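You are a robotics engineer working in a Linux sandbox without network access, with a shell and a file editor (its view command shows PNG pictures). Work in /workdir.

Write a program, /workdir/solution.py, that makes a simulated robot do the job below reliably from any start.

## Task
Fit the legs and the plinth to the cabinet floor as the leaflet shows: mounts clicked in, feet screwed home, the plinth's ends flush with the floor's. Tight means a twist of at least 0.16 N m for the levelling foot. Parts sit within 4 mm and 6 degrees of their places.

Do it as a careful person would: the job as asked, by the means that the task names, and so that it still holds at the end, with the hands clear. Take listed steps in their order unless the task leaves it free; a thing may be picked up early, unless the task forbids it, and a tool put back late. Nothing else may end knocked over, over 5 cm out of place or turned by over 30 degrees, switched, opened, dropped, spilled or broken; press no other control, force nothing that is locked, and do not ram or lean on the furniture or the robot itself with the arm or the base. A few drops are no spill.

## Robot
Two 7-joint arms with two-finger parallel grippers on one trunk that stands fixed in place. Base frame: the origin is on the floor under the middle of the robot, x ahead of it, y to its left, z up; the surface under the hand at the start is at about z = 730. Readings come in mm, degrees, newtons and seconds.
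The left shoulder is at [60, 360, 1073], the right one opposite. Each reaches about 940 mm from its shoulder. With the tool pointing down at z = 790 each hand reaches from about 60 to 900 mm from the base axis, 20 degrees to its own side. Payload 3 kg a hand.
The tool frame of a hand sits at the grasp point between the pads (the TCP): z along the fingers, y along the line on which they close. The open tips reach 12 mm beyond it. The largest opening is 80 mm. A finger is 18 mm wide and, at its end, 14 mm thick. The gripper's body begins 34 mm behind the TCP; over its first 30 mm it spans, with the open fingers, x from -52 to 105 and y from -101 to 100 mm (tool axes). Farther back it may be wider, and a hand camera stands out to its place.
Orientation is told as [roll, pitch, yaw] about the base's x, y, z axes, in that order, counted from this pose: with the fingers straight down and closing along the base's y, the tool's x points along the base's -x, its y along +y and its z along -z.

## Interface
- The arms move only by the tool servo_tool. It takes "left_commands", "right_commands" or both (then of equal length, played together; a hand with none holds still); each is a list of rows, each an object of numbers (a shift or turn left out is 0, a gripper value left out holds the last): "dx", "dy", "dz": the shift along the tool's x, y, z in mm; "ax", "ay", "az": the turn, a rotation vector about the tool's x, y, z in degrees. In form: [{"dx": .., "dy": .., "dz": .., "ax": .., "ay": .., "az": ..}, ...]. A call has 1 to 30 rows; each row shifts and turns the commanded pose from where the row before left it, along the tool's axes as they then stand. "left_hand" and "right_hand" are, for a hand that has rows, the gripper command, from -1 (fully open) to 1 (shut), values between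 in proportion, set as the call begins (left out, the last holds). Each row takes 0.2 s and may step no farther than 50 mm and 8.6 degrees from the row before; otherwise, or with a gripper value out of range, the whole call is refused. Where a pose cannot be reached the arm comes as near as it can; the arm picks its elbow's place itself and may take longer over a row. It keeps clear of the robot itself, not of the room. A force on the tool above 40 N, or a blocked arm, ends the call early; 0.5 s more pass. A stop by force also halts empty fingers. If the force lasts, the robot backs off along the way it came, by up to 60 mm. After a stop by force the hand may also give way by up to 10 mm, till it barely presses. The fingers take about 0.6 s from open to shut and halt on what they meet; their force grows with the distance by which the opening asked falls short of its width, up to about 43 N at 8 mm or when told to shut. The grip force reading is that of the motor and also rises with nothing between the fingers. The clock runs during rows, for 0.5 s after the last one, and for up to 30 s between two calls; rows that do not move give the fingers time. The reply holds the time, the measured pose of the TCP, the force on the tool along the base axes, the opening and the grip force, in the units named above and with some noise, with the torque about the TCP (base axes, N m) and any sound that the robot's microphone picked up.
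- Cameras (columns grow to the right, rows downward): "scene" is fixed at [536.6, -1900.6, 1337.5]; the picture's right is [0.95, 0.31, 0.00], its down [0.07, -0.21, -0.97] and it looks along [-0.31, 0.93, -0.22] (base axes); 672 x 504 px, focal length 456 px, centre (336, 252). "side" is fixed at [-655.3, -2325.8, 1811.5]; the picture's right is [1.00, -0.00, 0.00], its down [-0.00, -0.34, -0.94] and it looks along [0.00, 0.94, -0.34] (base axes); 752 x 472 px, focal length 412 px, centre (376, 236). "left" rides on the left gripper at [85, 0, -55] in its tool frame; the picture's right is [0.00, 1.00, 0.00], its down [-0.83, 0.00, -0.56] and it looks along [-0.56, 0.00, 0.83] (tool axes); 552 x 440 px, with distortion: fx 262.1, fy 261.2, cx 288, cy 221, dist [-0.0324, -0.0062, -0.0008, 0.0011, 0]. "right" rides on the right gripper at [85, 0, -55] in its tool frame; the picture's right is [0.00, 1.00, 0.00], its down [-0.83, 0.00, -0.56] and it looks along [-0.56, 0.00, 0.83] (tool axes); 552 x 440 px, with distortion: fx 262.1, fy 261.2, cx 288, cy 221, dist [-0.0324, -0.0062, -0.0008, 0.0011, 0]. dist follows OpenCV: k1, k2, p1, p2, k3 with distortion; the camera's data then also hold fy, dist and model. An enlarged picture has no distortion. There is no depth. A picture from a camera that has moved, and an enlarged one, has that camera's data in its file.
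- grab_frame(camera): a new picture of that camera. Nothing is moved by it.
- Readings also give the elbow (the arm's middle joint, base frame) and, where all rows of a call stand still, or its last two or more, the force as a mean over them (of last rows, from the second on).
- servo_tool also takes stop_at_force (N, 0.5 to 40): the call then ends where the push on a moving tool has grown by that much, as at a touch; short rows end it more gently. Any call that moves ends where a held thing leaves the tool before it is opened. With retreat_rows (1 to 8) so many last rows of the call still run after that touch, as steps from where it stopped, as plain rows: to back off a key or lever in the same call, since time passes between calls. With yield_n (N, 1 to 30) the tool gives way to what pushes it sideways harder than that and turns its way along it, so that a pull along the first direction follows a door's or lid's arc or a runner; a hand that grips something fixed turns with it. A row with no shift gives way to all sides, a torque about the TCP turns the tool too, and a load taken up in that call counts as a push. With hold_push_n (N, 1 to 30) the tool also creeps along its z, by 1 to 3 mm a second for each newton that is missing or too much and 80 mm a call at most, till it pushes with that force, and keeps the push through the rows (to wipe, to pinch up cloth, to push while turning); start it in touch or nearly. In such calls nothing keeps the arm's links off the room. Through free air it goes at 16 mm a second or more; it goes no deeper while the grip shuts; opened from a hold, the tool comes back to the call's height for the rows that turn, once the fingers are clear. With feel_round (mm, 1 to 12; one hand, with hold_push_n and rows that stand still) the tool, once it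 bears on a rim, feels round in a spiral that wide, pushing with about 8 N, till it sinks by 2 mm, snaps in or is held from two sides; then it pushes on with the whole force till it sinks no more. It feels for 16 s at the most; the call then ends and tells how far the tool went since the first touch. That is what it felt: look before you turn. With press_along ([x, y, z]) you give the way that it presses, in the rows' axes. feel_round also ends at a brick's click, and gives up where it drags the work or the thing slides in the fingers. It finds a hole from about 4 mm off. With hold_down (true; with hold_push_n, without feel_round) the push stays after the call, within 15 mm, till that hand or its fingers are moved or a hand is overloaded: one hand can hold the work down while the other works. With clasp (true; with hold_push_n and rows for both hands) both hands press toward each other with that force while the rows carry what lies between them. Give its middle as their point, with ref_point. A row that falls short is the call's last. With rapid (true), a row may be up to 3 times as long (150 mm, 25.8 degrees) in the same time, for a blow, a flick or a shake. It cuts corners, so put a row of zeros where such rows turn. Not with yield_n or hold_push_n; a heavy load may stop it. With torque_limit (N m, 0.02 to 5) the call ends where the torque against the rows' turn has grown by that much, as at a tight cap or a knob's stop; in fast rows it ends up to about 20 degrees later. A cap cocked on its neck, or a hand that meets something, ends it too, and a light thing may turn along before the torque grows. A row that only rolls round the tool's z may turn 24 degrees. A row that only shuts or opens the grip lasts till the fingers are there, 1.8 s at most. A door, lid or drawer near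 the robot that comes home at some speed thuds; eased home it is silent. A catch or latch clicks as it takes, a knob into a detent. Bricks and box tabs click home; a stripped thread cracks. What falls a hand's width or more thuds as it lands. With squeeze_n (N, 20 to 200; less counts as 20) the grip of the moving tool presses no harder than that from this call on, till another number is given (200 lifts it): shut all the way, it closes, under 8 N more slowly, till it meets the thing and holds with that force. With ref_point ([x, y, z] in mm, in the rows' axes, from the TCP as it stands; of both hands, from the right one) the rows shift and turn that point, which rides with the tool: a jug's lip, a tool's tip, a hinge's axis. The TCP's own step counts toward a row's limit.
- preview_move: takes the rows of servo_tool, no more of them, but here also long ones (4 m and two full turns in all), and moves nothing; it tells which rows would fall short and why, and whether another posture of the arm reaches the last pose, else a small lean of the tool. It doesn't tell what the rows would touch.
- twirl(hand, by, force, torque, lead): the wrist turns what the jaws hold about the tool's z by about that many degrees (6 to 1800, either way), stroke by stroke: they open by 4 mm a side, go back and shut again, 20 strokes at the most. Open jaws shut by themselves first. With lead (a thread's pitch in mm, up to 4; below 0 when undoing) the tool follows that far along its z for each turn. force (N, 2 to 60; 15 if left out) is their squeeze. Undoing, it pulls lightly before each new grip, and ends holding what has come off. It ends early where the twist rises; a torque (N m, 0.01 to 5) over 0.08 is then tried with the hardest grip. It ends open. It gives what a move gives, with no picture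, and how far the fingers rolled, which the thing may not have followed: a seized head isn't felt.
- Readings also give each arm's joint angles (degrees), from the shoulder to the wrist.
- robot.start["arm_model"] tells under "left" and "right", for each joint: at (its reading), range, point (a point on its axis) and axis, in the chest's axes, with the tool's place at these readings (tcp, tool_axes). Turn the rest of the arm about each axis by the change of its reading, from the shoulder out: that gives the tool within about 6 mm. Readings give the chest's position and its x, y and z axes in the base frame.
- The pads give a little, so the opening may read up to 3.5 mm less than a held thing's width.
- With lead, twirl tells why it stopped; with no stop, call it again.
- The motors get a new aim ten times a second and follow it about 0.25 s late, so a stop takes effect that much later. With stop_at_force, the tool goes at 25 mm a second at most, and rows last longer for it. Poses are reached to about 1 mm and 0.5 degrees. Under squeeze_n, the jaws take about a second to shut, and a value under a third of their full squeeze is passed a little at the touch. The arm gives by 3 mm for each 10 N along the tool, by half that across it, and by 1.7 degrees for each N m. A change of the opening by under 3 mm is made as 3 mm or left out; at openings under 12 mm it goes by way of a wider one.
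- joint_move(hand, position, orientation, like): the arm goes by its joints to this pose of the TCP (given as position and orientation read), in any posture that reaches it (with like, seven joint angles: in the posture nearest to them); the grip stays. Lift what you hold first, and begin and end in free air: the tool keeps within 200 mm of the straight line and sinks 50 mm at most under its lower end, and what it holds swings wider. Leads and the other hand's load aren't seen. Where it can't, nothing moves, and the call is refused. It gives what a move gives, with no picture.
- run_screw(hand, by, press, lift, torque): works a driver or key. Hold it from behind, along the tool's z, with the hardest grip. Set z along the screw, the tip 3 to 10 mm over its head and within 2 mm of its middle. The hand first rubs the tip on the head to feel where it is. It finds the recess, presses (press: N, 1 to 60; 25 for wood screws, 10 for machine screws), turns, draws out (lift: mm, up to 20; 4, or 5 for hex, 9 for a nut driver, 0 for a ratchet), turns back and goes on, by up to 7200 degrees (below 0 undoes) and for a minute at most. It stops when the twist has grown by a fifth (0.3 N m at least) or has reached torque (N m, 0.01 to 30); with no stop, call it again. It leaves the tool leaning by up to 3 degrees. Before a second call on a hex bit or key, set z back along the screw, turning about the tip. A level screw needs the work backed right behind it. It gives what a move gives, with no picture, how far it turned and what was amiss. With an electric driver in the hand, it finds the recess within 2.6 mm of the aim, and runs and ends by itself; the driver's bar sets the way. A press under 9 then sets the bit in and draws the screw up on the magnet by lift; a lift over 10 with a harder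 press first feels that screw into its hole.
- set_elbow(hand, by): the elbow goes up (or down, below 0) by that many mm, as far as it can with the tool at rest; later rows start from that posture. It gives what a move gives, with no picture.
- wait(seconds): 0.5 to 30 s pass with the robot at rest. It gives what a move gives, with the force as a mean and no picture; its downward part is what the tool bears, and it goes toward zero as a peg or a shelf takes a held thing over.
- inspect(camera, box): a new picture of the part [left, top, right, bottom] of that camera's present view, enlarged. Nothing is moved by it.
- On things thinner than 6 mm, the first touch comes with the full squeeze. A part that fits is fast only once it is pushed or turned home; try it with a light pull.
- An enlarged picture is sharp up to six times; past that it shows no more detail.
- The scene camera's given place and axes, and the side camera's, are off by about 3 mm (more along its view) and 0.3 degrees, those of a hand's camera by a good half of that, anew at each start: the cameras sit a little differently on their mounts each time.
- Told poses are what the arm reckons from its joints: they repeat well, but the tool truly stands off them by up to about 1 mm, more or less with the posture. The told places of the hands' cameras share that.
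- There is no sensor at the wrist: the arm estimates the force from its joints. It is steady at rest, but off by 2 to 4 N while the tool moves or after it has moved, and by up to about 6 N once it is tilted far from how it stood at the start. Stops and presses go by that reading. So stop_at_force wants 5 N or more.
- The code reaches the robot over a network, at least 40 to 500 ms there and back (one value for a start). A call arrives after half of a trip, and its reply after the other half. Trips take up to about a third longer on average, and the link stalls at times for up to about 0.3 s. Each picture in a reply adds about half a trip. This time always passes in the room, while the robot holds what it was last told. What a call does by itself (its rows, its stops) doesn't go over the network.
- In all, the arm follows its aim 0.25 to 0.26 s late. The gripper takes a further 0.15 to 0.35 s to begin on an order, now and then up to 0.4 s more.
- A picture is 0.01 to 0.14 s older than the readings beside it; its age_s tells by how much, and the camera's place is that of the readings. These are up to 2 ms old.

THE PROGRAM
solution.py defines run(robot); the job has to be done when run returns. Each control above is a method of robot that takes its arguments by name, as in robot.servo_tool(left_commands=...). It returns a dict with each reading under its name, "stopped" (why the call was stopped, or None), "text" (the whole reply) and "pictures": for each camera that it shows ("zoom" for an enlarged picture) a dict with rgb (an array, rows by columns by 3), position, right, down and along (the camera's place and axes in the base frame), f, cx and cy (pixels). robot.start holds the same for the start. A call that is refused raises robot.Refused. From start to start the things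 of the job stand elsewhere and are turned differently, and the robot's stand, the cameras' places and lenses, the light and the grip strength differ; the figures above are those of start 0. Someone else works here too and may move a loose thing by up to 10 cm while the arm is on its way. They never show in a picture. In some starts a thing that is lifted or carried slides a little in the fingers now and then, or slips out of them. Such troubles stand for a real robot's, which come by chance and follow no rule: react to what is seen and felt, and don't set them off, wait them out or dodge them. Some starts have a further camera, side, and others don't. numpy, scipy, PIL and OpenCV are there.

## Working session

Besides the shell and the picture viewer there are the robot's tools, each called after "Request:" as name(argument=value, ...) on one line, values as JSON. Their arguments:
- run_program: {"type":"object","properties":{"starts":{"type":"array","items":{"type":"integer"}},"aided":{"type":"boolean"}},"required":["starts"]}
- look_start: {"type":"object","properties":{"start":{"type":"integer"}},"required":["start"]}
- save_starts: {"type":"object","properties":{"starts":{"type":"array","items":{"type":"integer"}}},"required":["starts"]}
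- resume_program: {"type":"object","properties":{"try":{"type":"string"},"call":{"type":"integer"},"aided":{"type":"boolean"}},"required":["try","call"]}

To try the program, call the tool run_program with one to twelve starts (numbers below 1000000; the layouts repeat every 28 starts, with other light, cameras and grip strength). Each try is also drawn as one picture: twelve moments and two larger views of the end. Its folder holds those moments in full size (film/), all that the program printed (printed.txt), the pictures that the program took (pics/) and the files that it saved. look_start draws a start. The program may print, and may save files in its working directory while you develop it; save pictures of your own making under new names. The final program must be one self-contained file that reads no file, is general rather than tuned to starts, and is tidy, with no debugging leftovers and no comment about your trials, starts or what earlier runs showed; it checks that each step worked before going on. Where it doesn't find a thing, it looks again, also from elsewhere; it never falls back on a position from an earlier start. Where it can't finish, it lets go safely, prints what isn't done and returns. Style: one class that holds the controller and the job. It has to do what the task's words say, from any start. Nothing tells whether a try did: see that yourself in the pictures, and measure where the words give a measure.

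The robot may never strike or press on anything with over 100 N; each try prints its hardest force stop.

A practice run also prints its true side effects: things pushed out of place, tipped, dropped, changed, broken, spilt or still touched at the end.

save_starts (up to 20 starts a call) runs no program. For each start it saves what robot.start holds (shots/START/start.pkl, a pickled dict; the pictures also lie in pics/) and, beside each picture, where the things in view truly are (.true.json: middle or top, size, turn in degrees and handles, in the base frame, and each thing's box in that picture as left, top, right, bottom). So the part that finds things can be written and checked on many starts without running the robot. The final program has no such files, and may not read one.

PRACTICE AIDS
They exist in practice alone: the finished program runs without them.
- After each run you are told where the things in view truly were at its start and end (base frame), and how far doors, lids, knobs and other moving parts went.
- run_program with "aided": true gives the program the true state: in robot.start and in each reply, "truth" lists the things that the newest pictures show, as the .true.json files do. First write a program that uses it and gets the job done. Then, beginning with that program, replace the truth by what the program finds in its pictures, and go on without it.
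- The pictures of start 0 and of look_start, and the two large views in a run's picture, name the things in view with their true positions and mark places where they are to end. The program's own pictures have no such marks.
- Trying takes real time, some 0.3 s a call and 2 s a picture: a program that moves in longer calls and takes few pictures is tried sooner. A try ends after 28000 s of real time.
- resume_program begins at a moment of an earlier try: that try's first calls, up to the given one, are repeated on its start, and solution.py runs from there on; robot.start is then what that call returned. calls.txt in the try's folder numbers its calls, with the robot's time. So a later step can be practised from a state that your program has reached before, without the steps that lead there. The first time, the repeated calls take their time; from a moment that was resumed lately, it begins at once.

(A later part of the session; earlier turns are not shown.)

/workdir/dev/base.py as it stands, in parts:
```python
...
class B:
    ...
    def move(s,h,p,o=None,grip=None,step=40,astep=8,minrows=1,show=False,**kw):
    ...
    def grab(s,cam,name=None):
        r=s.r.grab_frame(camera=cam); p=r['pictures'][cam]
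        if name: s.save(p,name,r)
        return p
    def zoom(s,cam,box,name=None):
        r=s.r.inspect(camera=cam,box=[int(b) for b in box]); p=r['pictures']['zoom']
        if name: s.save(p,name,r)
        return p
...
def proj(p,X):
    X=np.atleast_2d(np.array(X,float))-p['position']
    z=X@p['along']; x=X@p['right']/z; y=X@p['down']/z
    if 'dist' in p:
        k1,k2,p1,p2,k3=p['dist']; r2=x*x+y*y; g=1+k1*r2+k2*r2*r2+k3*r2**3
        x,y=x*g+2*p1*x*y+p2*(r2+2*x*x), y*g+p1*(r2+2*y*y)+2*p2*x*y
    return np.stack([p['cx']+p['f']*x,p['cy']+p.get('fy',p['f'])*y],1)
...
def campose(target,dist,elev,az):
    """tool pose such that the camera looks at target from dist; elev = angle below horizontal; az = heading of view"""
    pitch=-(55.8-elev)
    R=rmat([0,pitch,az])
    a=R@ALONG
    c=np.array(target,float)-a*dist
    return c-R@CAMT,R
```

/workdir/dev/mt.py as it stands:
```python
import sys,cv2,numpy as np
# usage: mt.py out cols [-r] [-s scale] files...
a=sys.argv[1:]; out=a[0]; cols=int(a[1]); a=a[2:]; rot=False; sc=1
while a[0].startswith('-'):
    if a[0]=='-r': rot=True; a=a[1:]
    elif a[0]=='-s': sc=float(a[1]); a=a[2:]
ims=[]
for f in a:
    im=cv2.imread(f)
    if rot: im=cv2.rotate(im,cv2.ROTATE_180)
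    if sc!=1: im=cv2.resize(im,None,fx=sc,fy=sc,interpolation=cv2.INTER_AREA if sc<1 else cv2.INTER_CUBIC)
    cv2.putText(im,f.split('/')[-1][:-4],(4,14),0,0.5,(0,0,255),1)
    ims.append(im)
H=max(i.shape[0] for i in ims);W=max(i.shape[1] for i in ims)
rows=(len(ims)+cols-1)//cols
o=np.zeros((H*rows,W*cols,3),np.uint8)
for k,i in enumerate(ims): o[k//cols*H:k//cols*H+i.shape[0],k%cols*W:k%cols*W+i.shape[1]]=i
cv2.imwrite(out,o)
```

View /tmp/m.png

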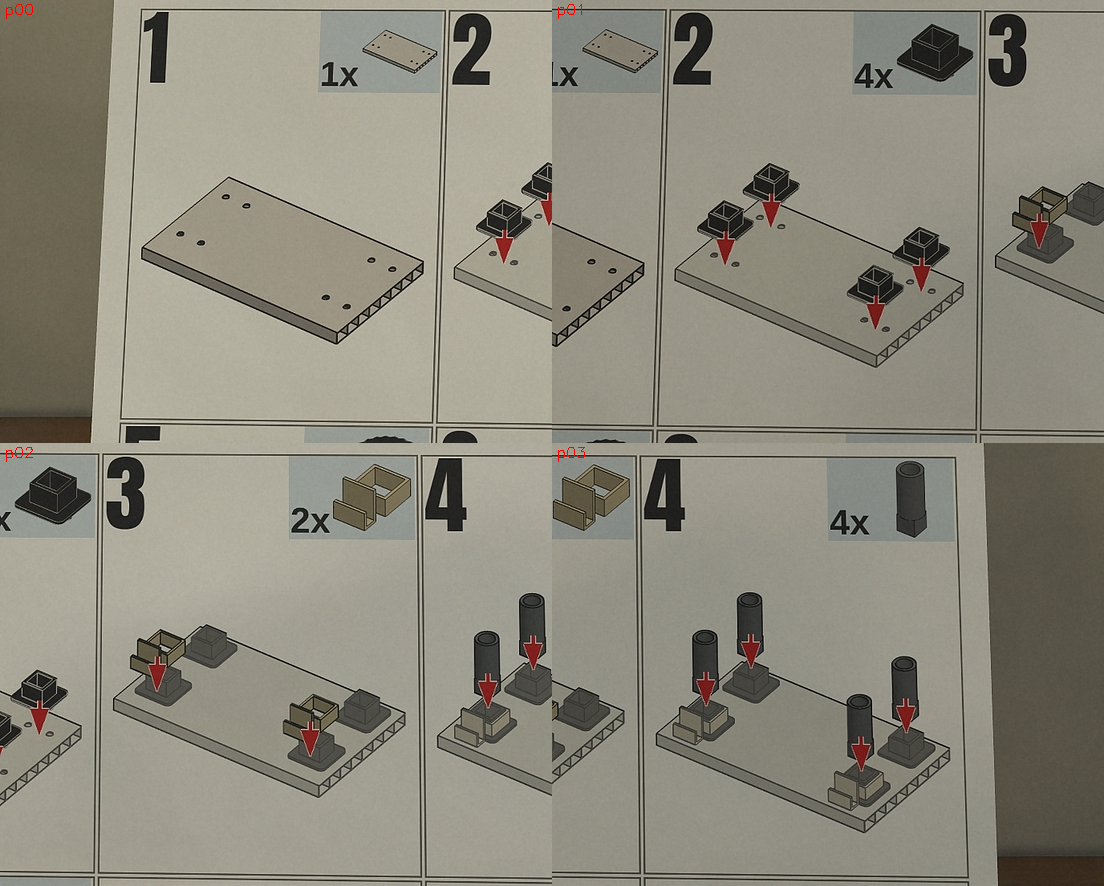

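View /tmp/m2.png

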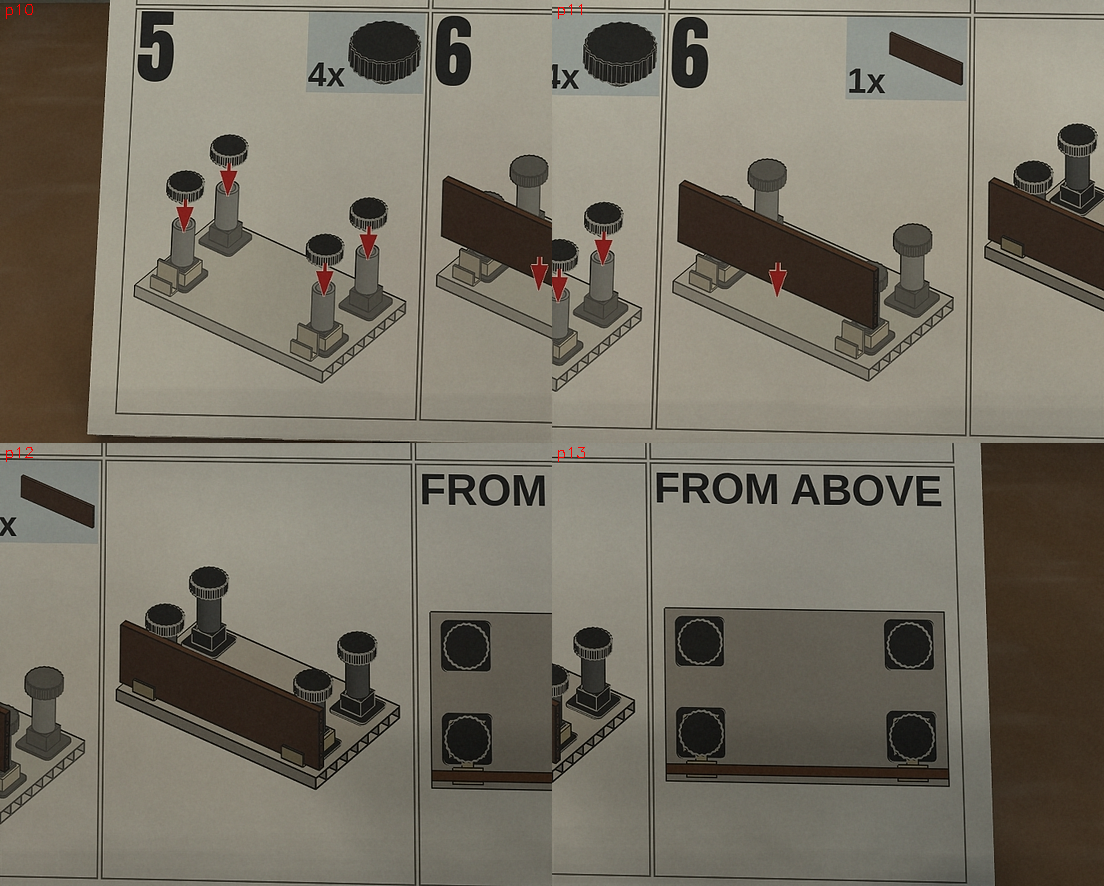

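View /tmp/m3.png

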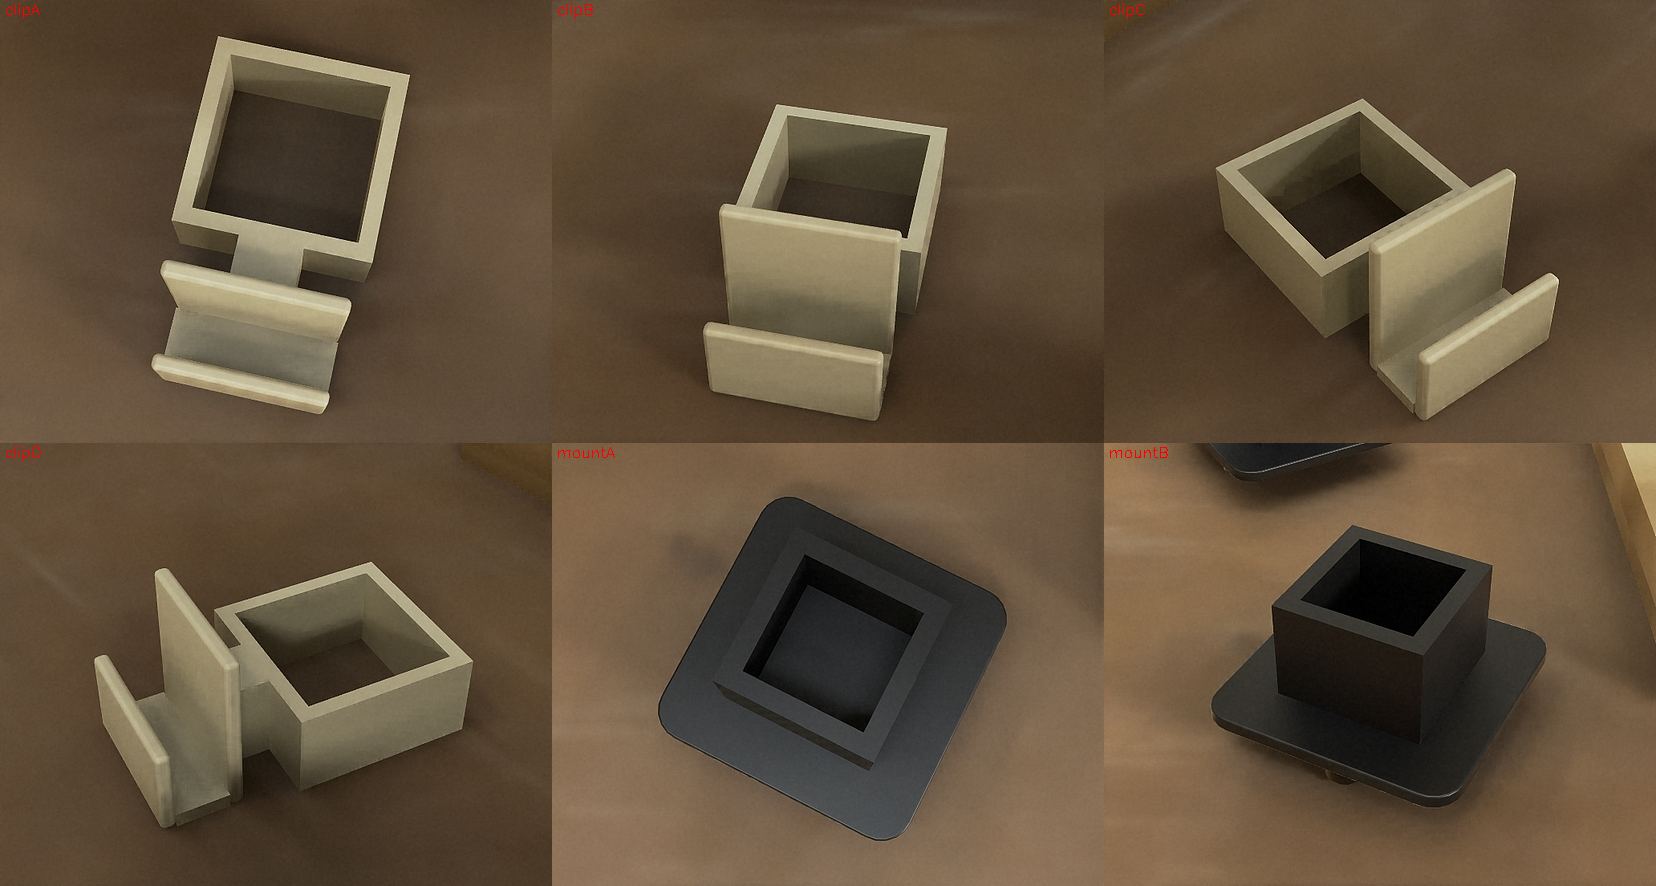

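View /tmp/m4.png

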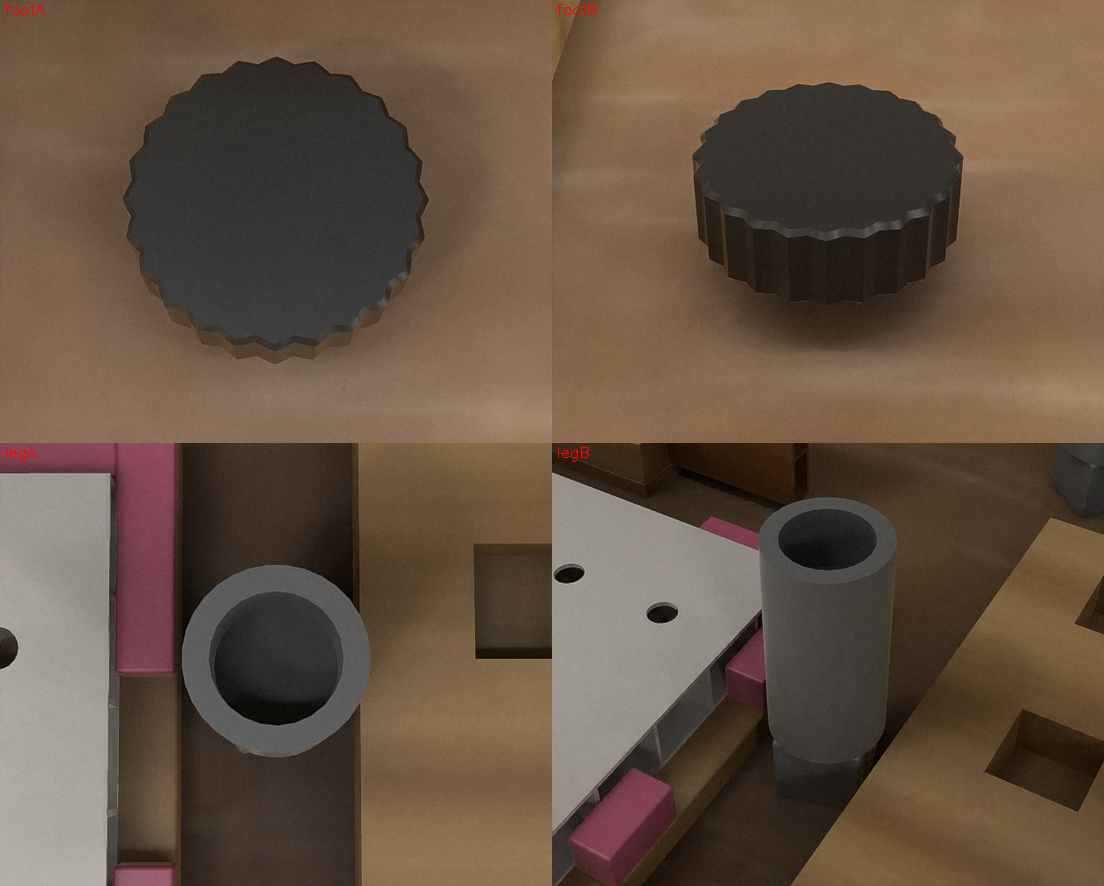

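```bash
cd /workdir; cat > /tmp/tr.py <<'E'
import json,glob,collections
allt=collections.defaultdict(list)
for s in range(28):
    th={}
    for f in glob.glob(f'shots/{s}/pics/*.true.json'):
        d=json.load(open(f))
        for t in d['things']:
            th[(t['name'],tuple(t['centre']))]=t
    line=[]
    for k in sorted(th):
        t=th[k]; allt[t['name']].append((s,t))
        n={'cabinet leg':'L','leg mount':'M','levelling foot':'F','plinth clip':'C','plinth board':'P','leg board':'LB','mount board':'MB','cabinet floor':'FL'}.get(t['name'],t['name'])
        c=t['centre']
        line.append(f"{n}({c[0]:.0f},{c[1]:.0f}"+(f",z{c[2]:.0f}" if (n,c[2]) not in (('L',769),('M',747),('F',744),('C',747),('P',778),('LB',740),('MB',739),('FL',747)) else '')+(f",y{t['yaw']:.0f}" if n in('P','LB','MB','FL') else '')+(f",T{t['tilt']}" if t['tilt'] else '')+")")
    print(s,' '.join(line))
for n,l in allt.items():
    import numpy as np
    c=np.array([t['centre'] for s,t in l]); print(n,len(l),c.min(0),c.max(0),collections.Counter((t['tilt'],t['centre'][2]) for s,t in l), set(tuple(t['size']) for s,t in l))
E
python3 /tmp/tr.py
```

```text
0 L(634,-33) L(787,-51) L(831,137) L(891,-49) LB(611,-125,y-90) M(399,384) M(403,183) M(576,581) M(688,608) F(357,-242) F(419,-105) F(528,-266) F(876,-164) P(727,181,y-90) C(392,269) C(471,469)
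1 L(438,-285) L(542,-320) L(775,-479) L(921,-235) M(662,358) M(684,98,z748,T28) M(739,228,z754) M(821,138,z754) F(485,-428) F(496,-212) F(517,-111) F(596,-505) MB(780,183,y-91) P(817,-113,y-89) C(486,112) C(499,206)
2 L(322,-127) L(575,-411) L(800,-171) L(854,-138) LB(611,-225,y-90) M(332,295) M(365,145) M(567,270,z748,T27) M(703,291,z754) F(378,62) F(395,-255) F(420,-40) F(841,0) P(721,63,y-93) C(444,407) C(606,497)
3 L(444,-265) L(707,-507) L(761,-365,z775) L(905,-192) LB(661,-325,y-90) M(587,397) M(707,414) M(793,210,z748,T27) M(896,-87) F(421,-413) F(445,-108) F(575,-470) F(916,-271) P(776,-63,y-91) C(449,10) C(476,190)
4 FL(586,-100,y-90) L(445,-296) L(535,-515) L(802,-275) L(803,-134) M(523,172) M(550,329) M(662,334) M(842,-45) F(366,-279) F(409,-142) F(738,-542) F(846,-340) P(717,-71,y-92) C(411,146) C(427,297)
5 FL(586,250,y-90) L(592,-214) L(651,15,z775) L(877,37) L(913,160) M(515,482) M(593,652) M(672,656) M(826,227) F(400,203) F(462,40,z746,T39) F(527,-174) F(761,-112,z746,T39) P(719,274,y-88) C(389,283) C(412,522)
6 L(459,-155) L(595,-454) L(700,-481) L(856,-152) LB(661,-325,y-90) M(389,215) M(466,307) M(570,184) M(736,402) F(392,-378) F(416,-228) F(448,6) F(873,-302) P(775,-76,y-94) C(466,100) C(566,311)
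7 L(406,-190) L(467,-188) L(841,-312) L(892,-271) LB(611,-325,y-90) M(304,163) M(408,47) M(621,382) M(709,418) F(383,-35) F(560,-462) F(699,-469) F(886,-124) MB(661,235,y-90) P(727,-58,y-96) C(522,195)
8 L(410,-221) L(497,-187) L(644,-330) L(725,-329) LB(661,-175,y-90) M(574,299) M(725,533) M(768,333,z754) F(354,-22) F(431,131) F(878,-108) F(883,40) MB(721,372,y-84) P(762,111,y-90) C(442,319) C(559,503)
9 FL(586,-50,y-90) L(387,-123) L(514,-435) L(665,-233) L(686,-450) LB(611,-325,y-90) M(465,282) M(528,386) M(727,367) F(335,-218) F(386,-446) F(511,-284,z751) F(810,-410) P(736,-21,y-84) C(416,3) C(442,100)
10 L(426,-39) L(782,-281) L(821,-9) L(828,-74) M(615,489) M(616,279,z754) M(713,463) M(848,82) F(401,-243) F(584,-390) F(771,-365) F(800,-153) MB(664,316,y-99) P(716,35,y-90) C(402,196) C(506,390)
11 L(369,-227) L(432,-121) L(782,-443) L(889,-284) LB(611,-275,y-90) M(310,227) M(536,241) M(607,444) M(729,328,z754) F(393,40) F(551,-423) F(694,-393) F(870,-39) P(714,23,y-90) C(446,252) C(495,366)
12 L(356,-301) L(711,-285,z775) L(779,-266) L(802,-96) M(350,8) M(428,119) M(519,328) M(836,-23) F(356,-95) F(581,-461) F(850,-288) F(912,-131) MB(661,235,y-90) P(726,-74,y-89) C(297,269) C(510,240)
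13 L(363,-192) L(567,-457) L(844,-171) L(861,-318) LB(611,-325,y-90) M(396,282) M(418,38) M(434,387) M(713,183,z754) F(390,-328) F(423,-165) F(721,-473) F(817,-245) P(726,-83,y-85) C(413,-63) C(431,173)
14 L(415,-342) L(456,-74) L(725,-450) L(728,-227,z745,T90) LB(661,-325,y-90) M(434,204) M(568,319) M(633,415) M(785,179,z754) F(472,-267) F(492,-467) F(818,-311,z746,T40) F(883,-122) P(785,-49,y-93) C(461,299) C(551,156)
15 L(775,-134) L(838,-251) L(848,-23) L(861,-323) M(402,285) M(570,248,z749,T31) M(622,477) M(716,475) F(388,-41) F(410,-137) F(571,-352) F(581,-185,z751) MB(661,335,y-90) P(767,58,y-101) C(439,134) C(496,449)
16 FL(586,150,y-90) L(428,-246) L(684,-276) L(784,-255) L(858,71) M(301,354) M(440,297) M(479,414) M(703,479,z754) F(375,177) F(469,-172,z746,T39) F(540,-281) F(894,-110) P(726,180,y-83) C(510,537) C(709,583)
17 L(371,-110) L(615,-368) L(789,-121) L(886,-163) M(387,356) M(625,278,z754) M(650,498) M(711,364,z754) F(424,103) F(787,-355) F(825,-271) F(866,105) MB(668,321,y-91) P(746,57,y-90) C(298,325) C(445,223)
18 L(726,-369) L(804,-118) L(852,108) L(855,-95) LB(661,-225,y-90) M(451,260) M(561,375) M(678,287,z754) M(713,481) F(384,-93) F(449,-11) F(565,-368) F(862,-200) P(782,65,y-96) C(451,164) C(481,355)
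19 L(682,-467) L(762,-457) L(834,-228) L(929,-307) M(439,4) M(575,420) M(599,186) M(773,187,z754) F(463,-111) F(464,-235) F(526,-452) F(821,-387) MB(726,226,y-83) P(838,-35,y-81) C(485,113) C(594,296)
20 FL(586,-50,y-90) L(423,-252) L(779,-184) L(842,-41) L(904,-201) M(390,-81) M(433,148) M(615,414) M(824,32) F(454,-178) F(501,-431,z746,T40) F(597,-493) F(825,-332) P(718,-56,y-89) C(495,289) C(519,196)
21 FL(586,0,y-90) L(782,-360) L(811,-213) L(822,-126) L(831,-275) M(353,207) M(396,30) M(656,439) M(858,5) F(350,-153) F(378,-301) F(563,-373,z746,T39) F(616,-456) P(723,-7,y-92) C(411,312) C(519,303)
22 L(602,-468) L(690,-439) L(773,-417) L(859,27) M(515,272) M(585,181) M(627,382) M(734,428) F(468,-314) F(509,-421,z746,T39) F(839,-284) F(872,-134) MB(711,235,y-90) P(772,-65,y-92) C(386,53) C(487,-90)
23 L(784,-362) L(798,-194) L(843,-131) L(882,-39) LB(611,-275,y-90) M(387,-30) M(505,433) M(587,458) M(690,443) F(402,-219) F(446,-117) F(455,-412) F(584,-379) P(762,22,y-92) C(410,323) C(486,230)
24 L(713,-367) L(806,-304) L(841,-182) L(871,14) LB(611,-225,y-90) M(404,255) M(644,503) M(713,268,z754) M(867,96) F(408,-182) F(408,-105) F(443,52) F(587,-407) P(736,33,y-98) C(406,476) C(528,297)
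25 L(336,-301) L(374,-166) L(603,-571) L(905,-324) M(483,63) M(704,58,z754) M(721,277) M(845,-125) F(399,-91) F(488,-591) F(612,-510,z746,T39) F(842,-397) MB(661,135,y-90) P(741,-159,y-87) C(373,118) C(594,274)
26 L(377,-348) L(543,-128) L(614,-130) L(905,-85) LB(611,-225,y-90) M(423,225) M(467,456) M(670,503) M(715,276,z754) F(419,-105) F(478,-356) F(804,-335) F(838,-4) P(736,48,y-92) C(444,354) C(524,340)
27 L(854,-251) L(855,62) L(889,-75) L(938,-322) M(441,112) M(630,386) M(740,164,z754) M(767,399) F(427,-368) F(448,-213) F(575,-479) F(693,-461) MB(701,210,y-93) P(786,-45,y-92) C(468,277) C(512,156)
cabinet leg 112 [ 322. -571.  745.] [938. 160. 775.] Counter({(0, 769.0): 108, (0, 775.0): 3, (90, 745.0): 1}) {(29.0, 29.0, 78.0)}
leg board 14 [ 611. -325.  740.] [ 661. -125.  740.] Counter({(0, 740.0): 14}) {(150.0, 260.0, 20.0)}
leg mount 110 [ 301. -125.  747.] [896. 656. 754.] Counter({(0, 747.0): 89, (0, 754.0): 17, (27, 748.0): 2, (28, 748.0): 1, (31, 749.0): 1}) {(52.0, 52.0, 35.0)}
levelling foot 112 [ 335. -591.  744.] [916. 203. 751.] Counter({(0, 744.0): 102, (39, 746.0): 6, (0, 751.0): 2, (40, 746.0): 2}) {(47.0, 47.0, 29.0)}
plinth board 28 [ 714. -159.  778.] [838. 274. 778.] Counter({(0, 778.0): 28}) {(300.0, 10.0, 85.0)}
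plinth clip 55 [297. -90. 747.] [709. 583. 747.] Counter({(0, 747.0): 55}) {(37.0, 64.0, 34.0)}
mount board 11 [661. 135. 739.] [780. 372. 739.] Counter({(0, 739.0): 11}) {(170.0, 160.0, 18.0)}
cabinet floor 6 [ 586. -100.  747.] [586. 250. 747.] Counter({(0, 747.0): 6}) {(300.0, 180.0, 17.0)}
```

```bash
cd /workdir
cat > dev/e1.py <<'E'
def run(robot):
    b=B(robot)
    t0=time.time()
    def view(h,t,d,e,az,name,half=None):
        p,R=campose(t,d,e,az); b.move(h,p,R)
        pic=b.grab(h,name+'w')
        if half:
            u,v=proj(pic,t)[0]
            b.zoom(h,[u-half,v-half*0.8,u+half,v+half*0.8],name)
    view('right',[560,-300,730],480,80,0,'sR')
    view('left',[560,350,730],480,80,0,'sL')
    view('left',[700,900,830],480,45,50,'far',120)
    b.move('left',[500,300,1050],[0,0,0])
    # look at the right gripper with the left camera
    b.move('right',[560,-200,1000],[0,0,0])
    view('left',[560,-200,1050],420,2,-90,'g1',110)
    b.move('right',[560,-200,1000],[0,0,90])
    pic=b.grab('left','g2w'); u,v=proj(pic,[560,-200,1050])[0]; b.zoom('left',[u-110,v-88,u+110,v+88],'g2')
    b.move('right',[560,-200,1000],[0,0,0])
    b.move('right',[560,-200,1000],[0,0,-90])
    pic=b.grab('left','g3w'); u,v=proj(pic,[560,-200,1050])[0]; b.zoom('left',[u-110,v-88,u+110,v+88],'g3')
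    b.move('right',[560,-200,1050],[90,0,0])
    pic=b.grab('left','g4w'); u,v=proj(pic,[560,-200,1050])[0]; b.zoom('left',[u-110,v-88,u+110,v+88],'g4')
    print('real',time.time()-t0)
E
cat dev/base.py dev/e1.py > solution.py
```

```text
(no output)
```

Request:
run_program(starts=[0], aided=true)

```text
start 0: the program ran to its end; ended at 30 s after 22 calls; force stops 0; side effects: none; picture: runs/005_start0/film.png
truly, at the start (base frame, mm): cabinet leg middle [787.0, -51.0, 769.0], turned -41.0 degrees; cabinet leg middle [831.0, 137.0, 769.0], turned 18.0 degrees; cabinet leg middle [634.0, -33.0, 769.0], turned 106.0 degrees; cabinet leg middle [891.0, -49.0, 769.0], turned -10.0 degrees; plinth clip middle [471.0, 469.0, 747.0], turned -102.0 degrees; plinth clip middle [392.0, 269.0, 747.0], turned 45.0 degrees; plinth board middle [727.0, 181.0, 778.0], turned -90.0 degrees; leg mount middle [576.0, 581.0, 747.0], turned -27.0 degrees; levelling foot middle [876.0, -164.0, 744.0], turned 160.0 degrees; leg mount middle [403.0, 183.0, 747.0], turned 175.0 degrees; levelling foot middle [357.0, -242.0, 744.0], turned 48.0 degrees; leg mount middle [399.0, 384.0, 747.0], turned -74.0 degrees; levelling foot middle [528.0, -266.0, 744.0], turned -128.0 degrees; leg mount middle [688.0, 608.0, 747.0], turned 121.0 degrees; levelling foot middle [419.0, -105.0, 744.0], turned 150.0 degrees; leg board middle [611.0, -125.0, 740.0], turned -90.0 degrees
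truly, at the end (base frame, mm): cabinet leg middle [787.0, -51.0, 769.0], turned -41.0 degrees; cabinet leg middle [831.0, 137.0, 769.0], turned 18.0 degrees; cabinet leg middle [634.0, -33.0, 769.0], turned 106.0 degrees; cabinet leg middle [891.0, -49.0, 769.0], turned -10.0 degrees; plinth clip middle [471.0, 469.0, 747.0], turned -102.0 degrees; plinth clip middle [392.0, 269.0, 747.0], turned 45.0 degrees; plinth board middle [727.0, 181.0, 778.0], turned -90.0 degrees; leg mount middle [576.0, 581.0, 747.0], turned -27.0 degrees; levelling foot middle [876.0, -164.0, 744.0], turned 160.0 degrees; leg mount middle [403.0, 183.0, 747.0], turned 175.0 degrees; levelling foot middle [357.0, -242.0, 744.0], turned 48.0 degrees; leg mount middle [399.0, 384.0, 747.0], turned -74.0 degrees; levelling foot middle [528.0, -266.0, 744.0], turned -128.0 degrees; leg mount middle [688.0, 608.0, 747.0], turned 121.0 degrees; levelling foot middle [419.0, -105.0, 744.0], turned 150.0 degrees; leg board middle [611.0, -125.0, 740.0], turned -90.0 degrees
t=1.4 right [532.0, -299.8, 1117.5] [0.2, 24.1, 0.1] F [-0.7, 0.4, 0.3] T [-0.08, -0.17, 0.06] gap 80.0 0.0 q [4.5, 1.1, 1.6, 107.5, 2.6, 95.3, 5.7]
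t=3.1 left [531.3, 349.7, 1118.0] [0.0, 24.2, 0.2] F [-1.2, 0.0, -0.7] T [-0.23, -0.06, -0.03] gap 80.0 0.1 q [0.3, 0.6, 0.7, 108.1, 0.5, 95.4, 1.1]
t=6.6 left [543.6, 710.9, 1131.0] [0.0, -10.8, 49.8] F [-1.1, 0.1, -0.6] T [-0.14, -0.12, -0.18] gap 80.0 0.1 q [-18.0, 0.8, -17.4, 111.5, -2.9, 57.2, 15.8]
t=10.5 left [499.5, 301.3, 1050.2] [-0.3, 0.0, 0.0] F [-2.5, -0.4, -3.3] T [-0.01, -0.25, 0.05] gap 80.0 0.0 q [4.5, -16.6, 2.9, 139.9, 1.3, 56.6, 6.6]
t=11.9 right [560.1, -200.5, 999.8] [-0.3, 0.0, 0.0] F [0.2, 0.6, 1.5] T [0.04, -0.13, 0.16] gap 80.0 0.1 q [10.3, 1.1, 7.5, 128.4, -0.5, 50.6, 18.1]
t=15.1 left [560.6, 125.2, 1100.5] [0.1, -53.6, -90.3] F [1.5, -1.6, -4.0] T [-0.43, 0.22, -0.16] gap 80.0 0.0 q [31.9, -3.8, -19.6, 127.1, 61.8, 61.4, -112.4]
t=18.5 right [560.3, -200.2, 999.9] [-0.1, 0.0, 90.4] F [0.0, 1.1, 1.1] T [0.08, -0.02, 0.07] gap 80.0 0.1 q [9.4, 1.0, 8.4, 128.5, -0.3, 50.4, -72.5]
t=22.0 right [560.4, -200.5, 999.5] [0.2, 0.2, -0.5] F [-0.8, 1.4, 0.6] T [0.0, -0.15, 0.01] gap 80.0 0.1 q [10.1, 1.2, 7.6, 128.3, 0.1, 50.6, 18.1]
t=25.0 right [560.1, -199.6, 1000.2] [0.2, -0.1, -90.2] F [1.7, 0.5, 0.0] T [0.08, 0.06, 0.04] gap 80.0 0.1 q [11.0, 1.0, 6.9, 128.6, -0.4, 50.3, 108.3]
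t=29.3 right [560.0, -200.3, 1049.9] [89.8, 0.2, 0.1] F [2.8, -1.7, 4.1] T [-0.48, 0.12, 0.54] gap 80.0 0.1 q [8.3, 11.7, -14.9, 129.8, 86.7, 96.3, -51.3]
real 23.447997331619263
```

```bash
cd /workdir; R=runs/005_start0; python3 dev/mt.py /tmp/m.png 2 -r $R/{sLw,sRw,farw,far}.png;  python3 dev/mt.py /tmp/m2.png 2 -r $R/g{1,2,3,4}.png
```

```text
(no output)
```

View /tmp/m.png

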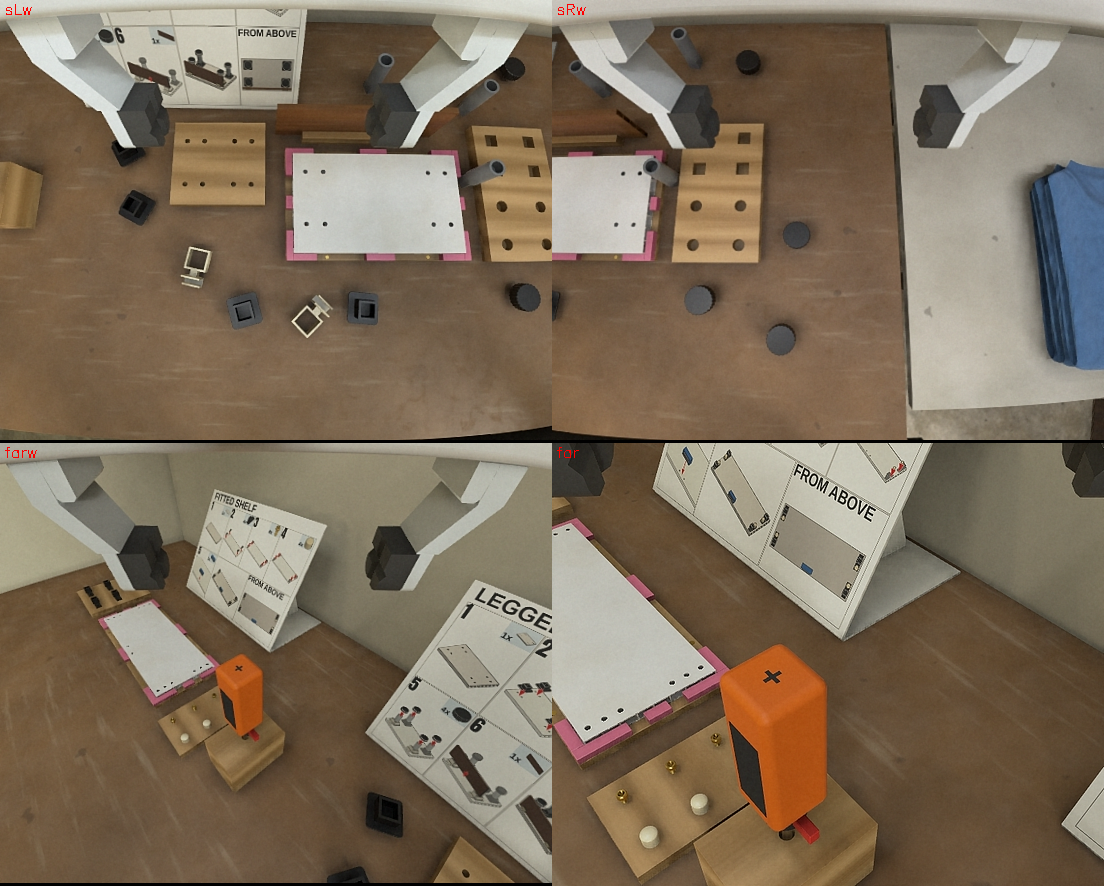

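View /tmp/m2.png

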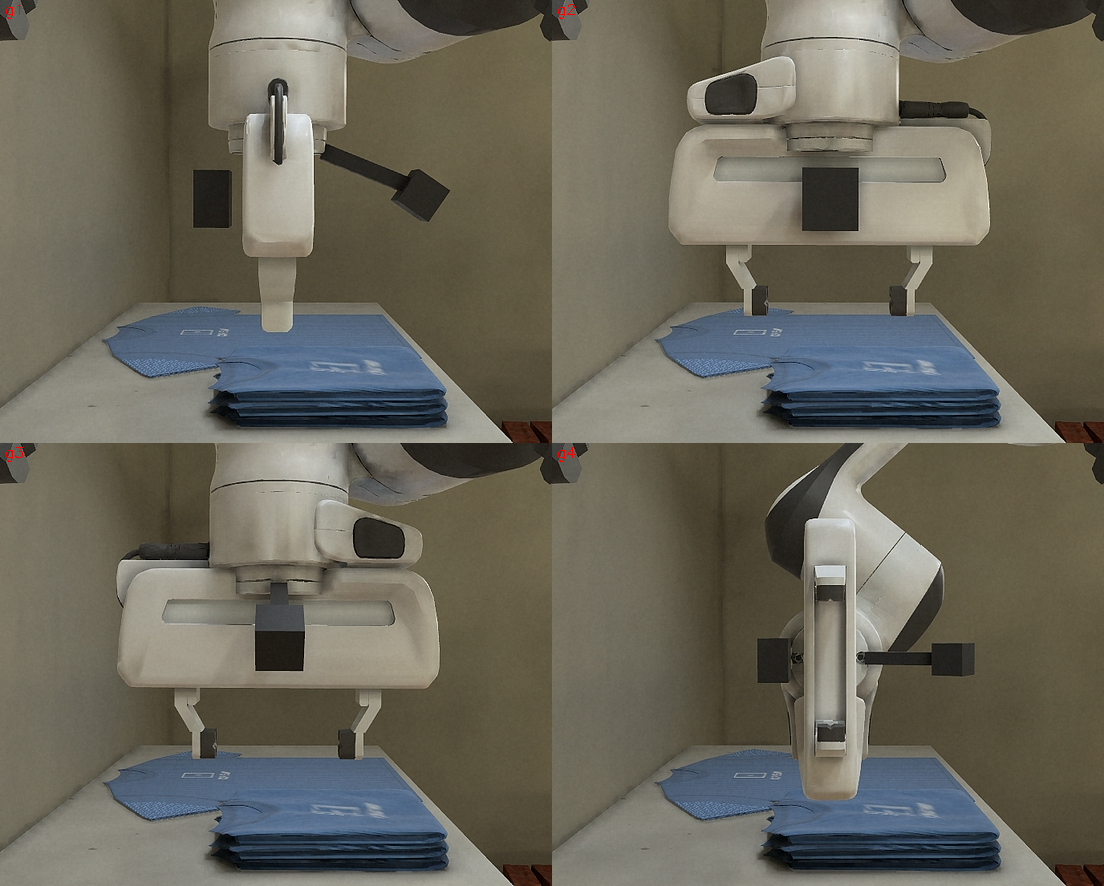

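```bash
cd /workdir
cat > dev/truth.py <<'E'
import json,glob,numpy as np
def things(s):
    th={}
    for f in glob.glob(f'/workdir/shots/{s}/pics/*.true.json'):
        for t in json.load(open(f))['things']: th[(t['name'],tuple(t['centre']))]=t
    return [th[k] for k in sorted(th)]
E
python3 - <<'E'
import sys; sys.path.insert(0,'dev')
from truth import *
for s in range(28):
    T=things(s); P=[t for t in T if t['name']=='plinth board'][0]
    o=[]
    for t in T:
        if t['name'] in('cabinet leg','leg mount','levelling foot','plinth clip'):
            c=t['centre']; dl=np.hypot(c[0]-60,c[1]-360); dr=np.hypot(c[0]-60,c[1]+360)
            if min(dl,dr)>775: o.append(f"{t['name'].split()[1][:4]}({c[0]-P['centre'][0]:.0f},{c[1]-P['centre'][1]:.0f}) {min(dl,dr):.0f}{'L' if dl<dr else 'R'}")
    print(s,P['centre'][:2],' | '.join(o))
E
cat > /tmp/mont.py <<'E'
import pickle,sys,numpy as np,cv2
ims=[]
for s in range(4,28):
    d=pickle.load(open(f'shots/{s}/start.pkl','rb'))
    im=cv2.resize(d['pictures']['left']['rgb'][::-1,::-1],(330,264),interpolation=cv2.INTER_AREA)
    cv2.putText(im,str(s),(10,30),0,1,(255,0,0),2); ims.append(im)
cv2.imwrite('/tmp/m1.png',np.vstack([np.hstack(ims[i:i+6]) for i in range(0,24,6)])[:,:,::-1])
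E
python3 /tmp/mont.py
```

```text
0 [727.0, 181.0] leg(60,-232) 790R | leg(104,-44) 803L | leg(164,-230) 887R | foot(149,-345) 839R
1 [817.0, -113.0] leg(104,-122) 870R | moun(4,251) 793L
2 [721.0, 63.0] leg(133,-201) 824R | foot(120,-63) 860R
3 [776.0, -63.0] leg(129,-129) 862R | moun(120,-24) 879R | foot(140,-208) 861R
4 [717.0, -71.0] leg(86,-63) 777R | moun(125,26) 843R | foot(129,-269) 786R
5 [719.0, 274.0] leg(158,-237) 879L | leg(194,-114) 876L | moun(107,-47) 777L
6 [775.0, -76.0] leg(81,-76) 823R | foot(98,-226) 815R
7 [727.0, -58.0] leg(114,-254) 782R | leg(165,-213) 837R | foot(159,-66) 859R
8 [762.0, 111.0] foot(116,-219) 856R | foot(121,-71) 883L
9 [736.0, -21.0] 
10 [716.0, 35.0] leg(105,-44) 838R | leg(112,-109) 820R | moun(132,47) 836L
11 [714.0, 23.0] leg(175,-307) 832R | foot(156,-62) 871R
12 [726.0, -74.0] leg(76,-22) 788R | moun(110,51) 846R | foot(124,-214) 793R | foot(186,-57) 882R
13 [726.0, -83.0] leg(118,-88) 806R | leg(135,-235) 802R
14 [785.0, -49.0] foot(98,-73) 857R
15 [767.0, 58.0] leg(71,-309) 786R | leg(81,-81) 857R | leg(94,-381) 802R
16 [726.0, 180.0] leg(132,-109) 849L | foot(168,-290) 871R
17 [746.0, 57.0] leg(140,-220) 849R | foot(120,48) 845L
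18 [782.0, 65.0] leg(22,-183) 782R | leg(70,43) 831L | leg(73,-160) 838R | foot(80,-265) 818R
19 [838.0, -35.0] leg(-4,-193) 785R | leg(91,-272) 871R
20 [718.0, -56.0] leg(124,15) 845R | leg(186,-145) 859R | moun(106,88) 831L
21 [723.0, -7.0] leg(99,-119) 797R | leg(108,-268) 776R | moun(135,12) 873L
22 [772.0, -65.0] leg(87,92) 866L | foot(67,-219) 783R | foot(100,-69) 843R
23 [762.0, 22.0] leg(81,-153) 816R | leg(120,-61) 882R
24 [736.0, 33.0] leg(105,-215) 801R | leg(135,-19) 882L | moun(131,63) 849L
25 [741.0, -159.0] leg(164,-165) 846R | moun(104,34) 819R | foot(101,-238) 783R
26 [736.0, 48.0] leg(169,-133) 889R | foot(102,-52) 856R
27 [786.0, -45.0] leg(68,-206) 801R | leg(69,107) 849L | leg(103,-30) 877R | leg(152,-277) 879R
```

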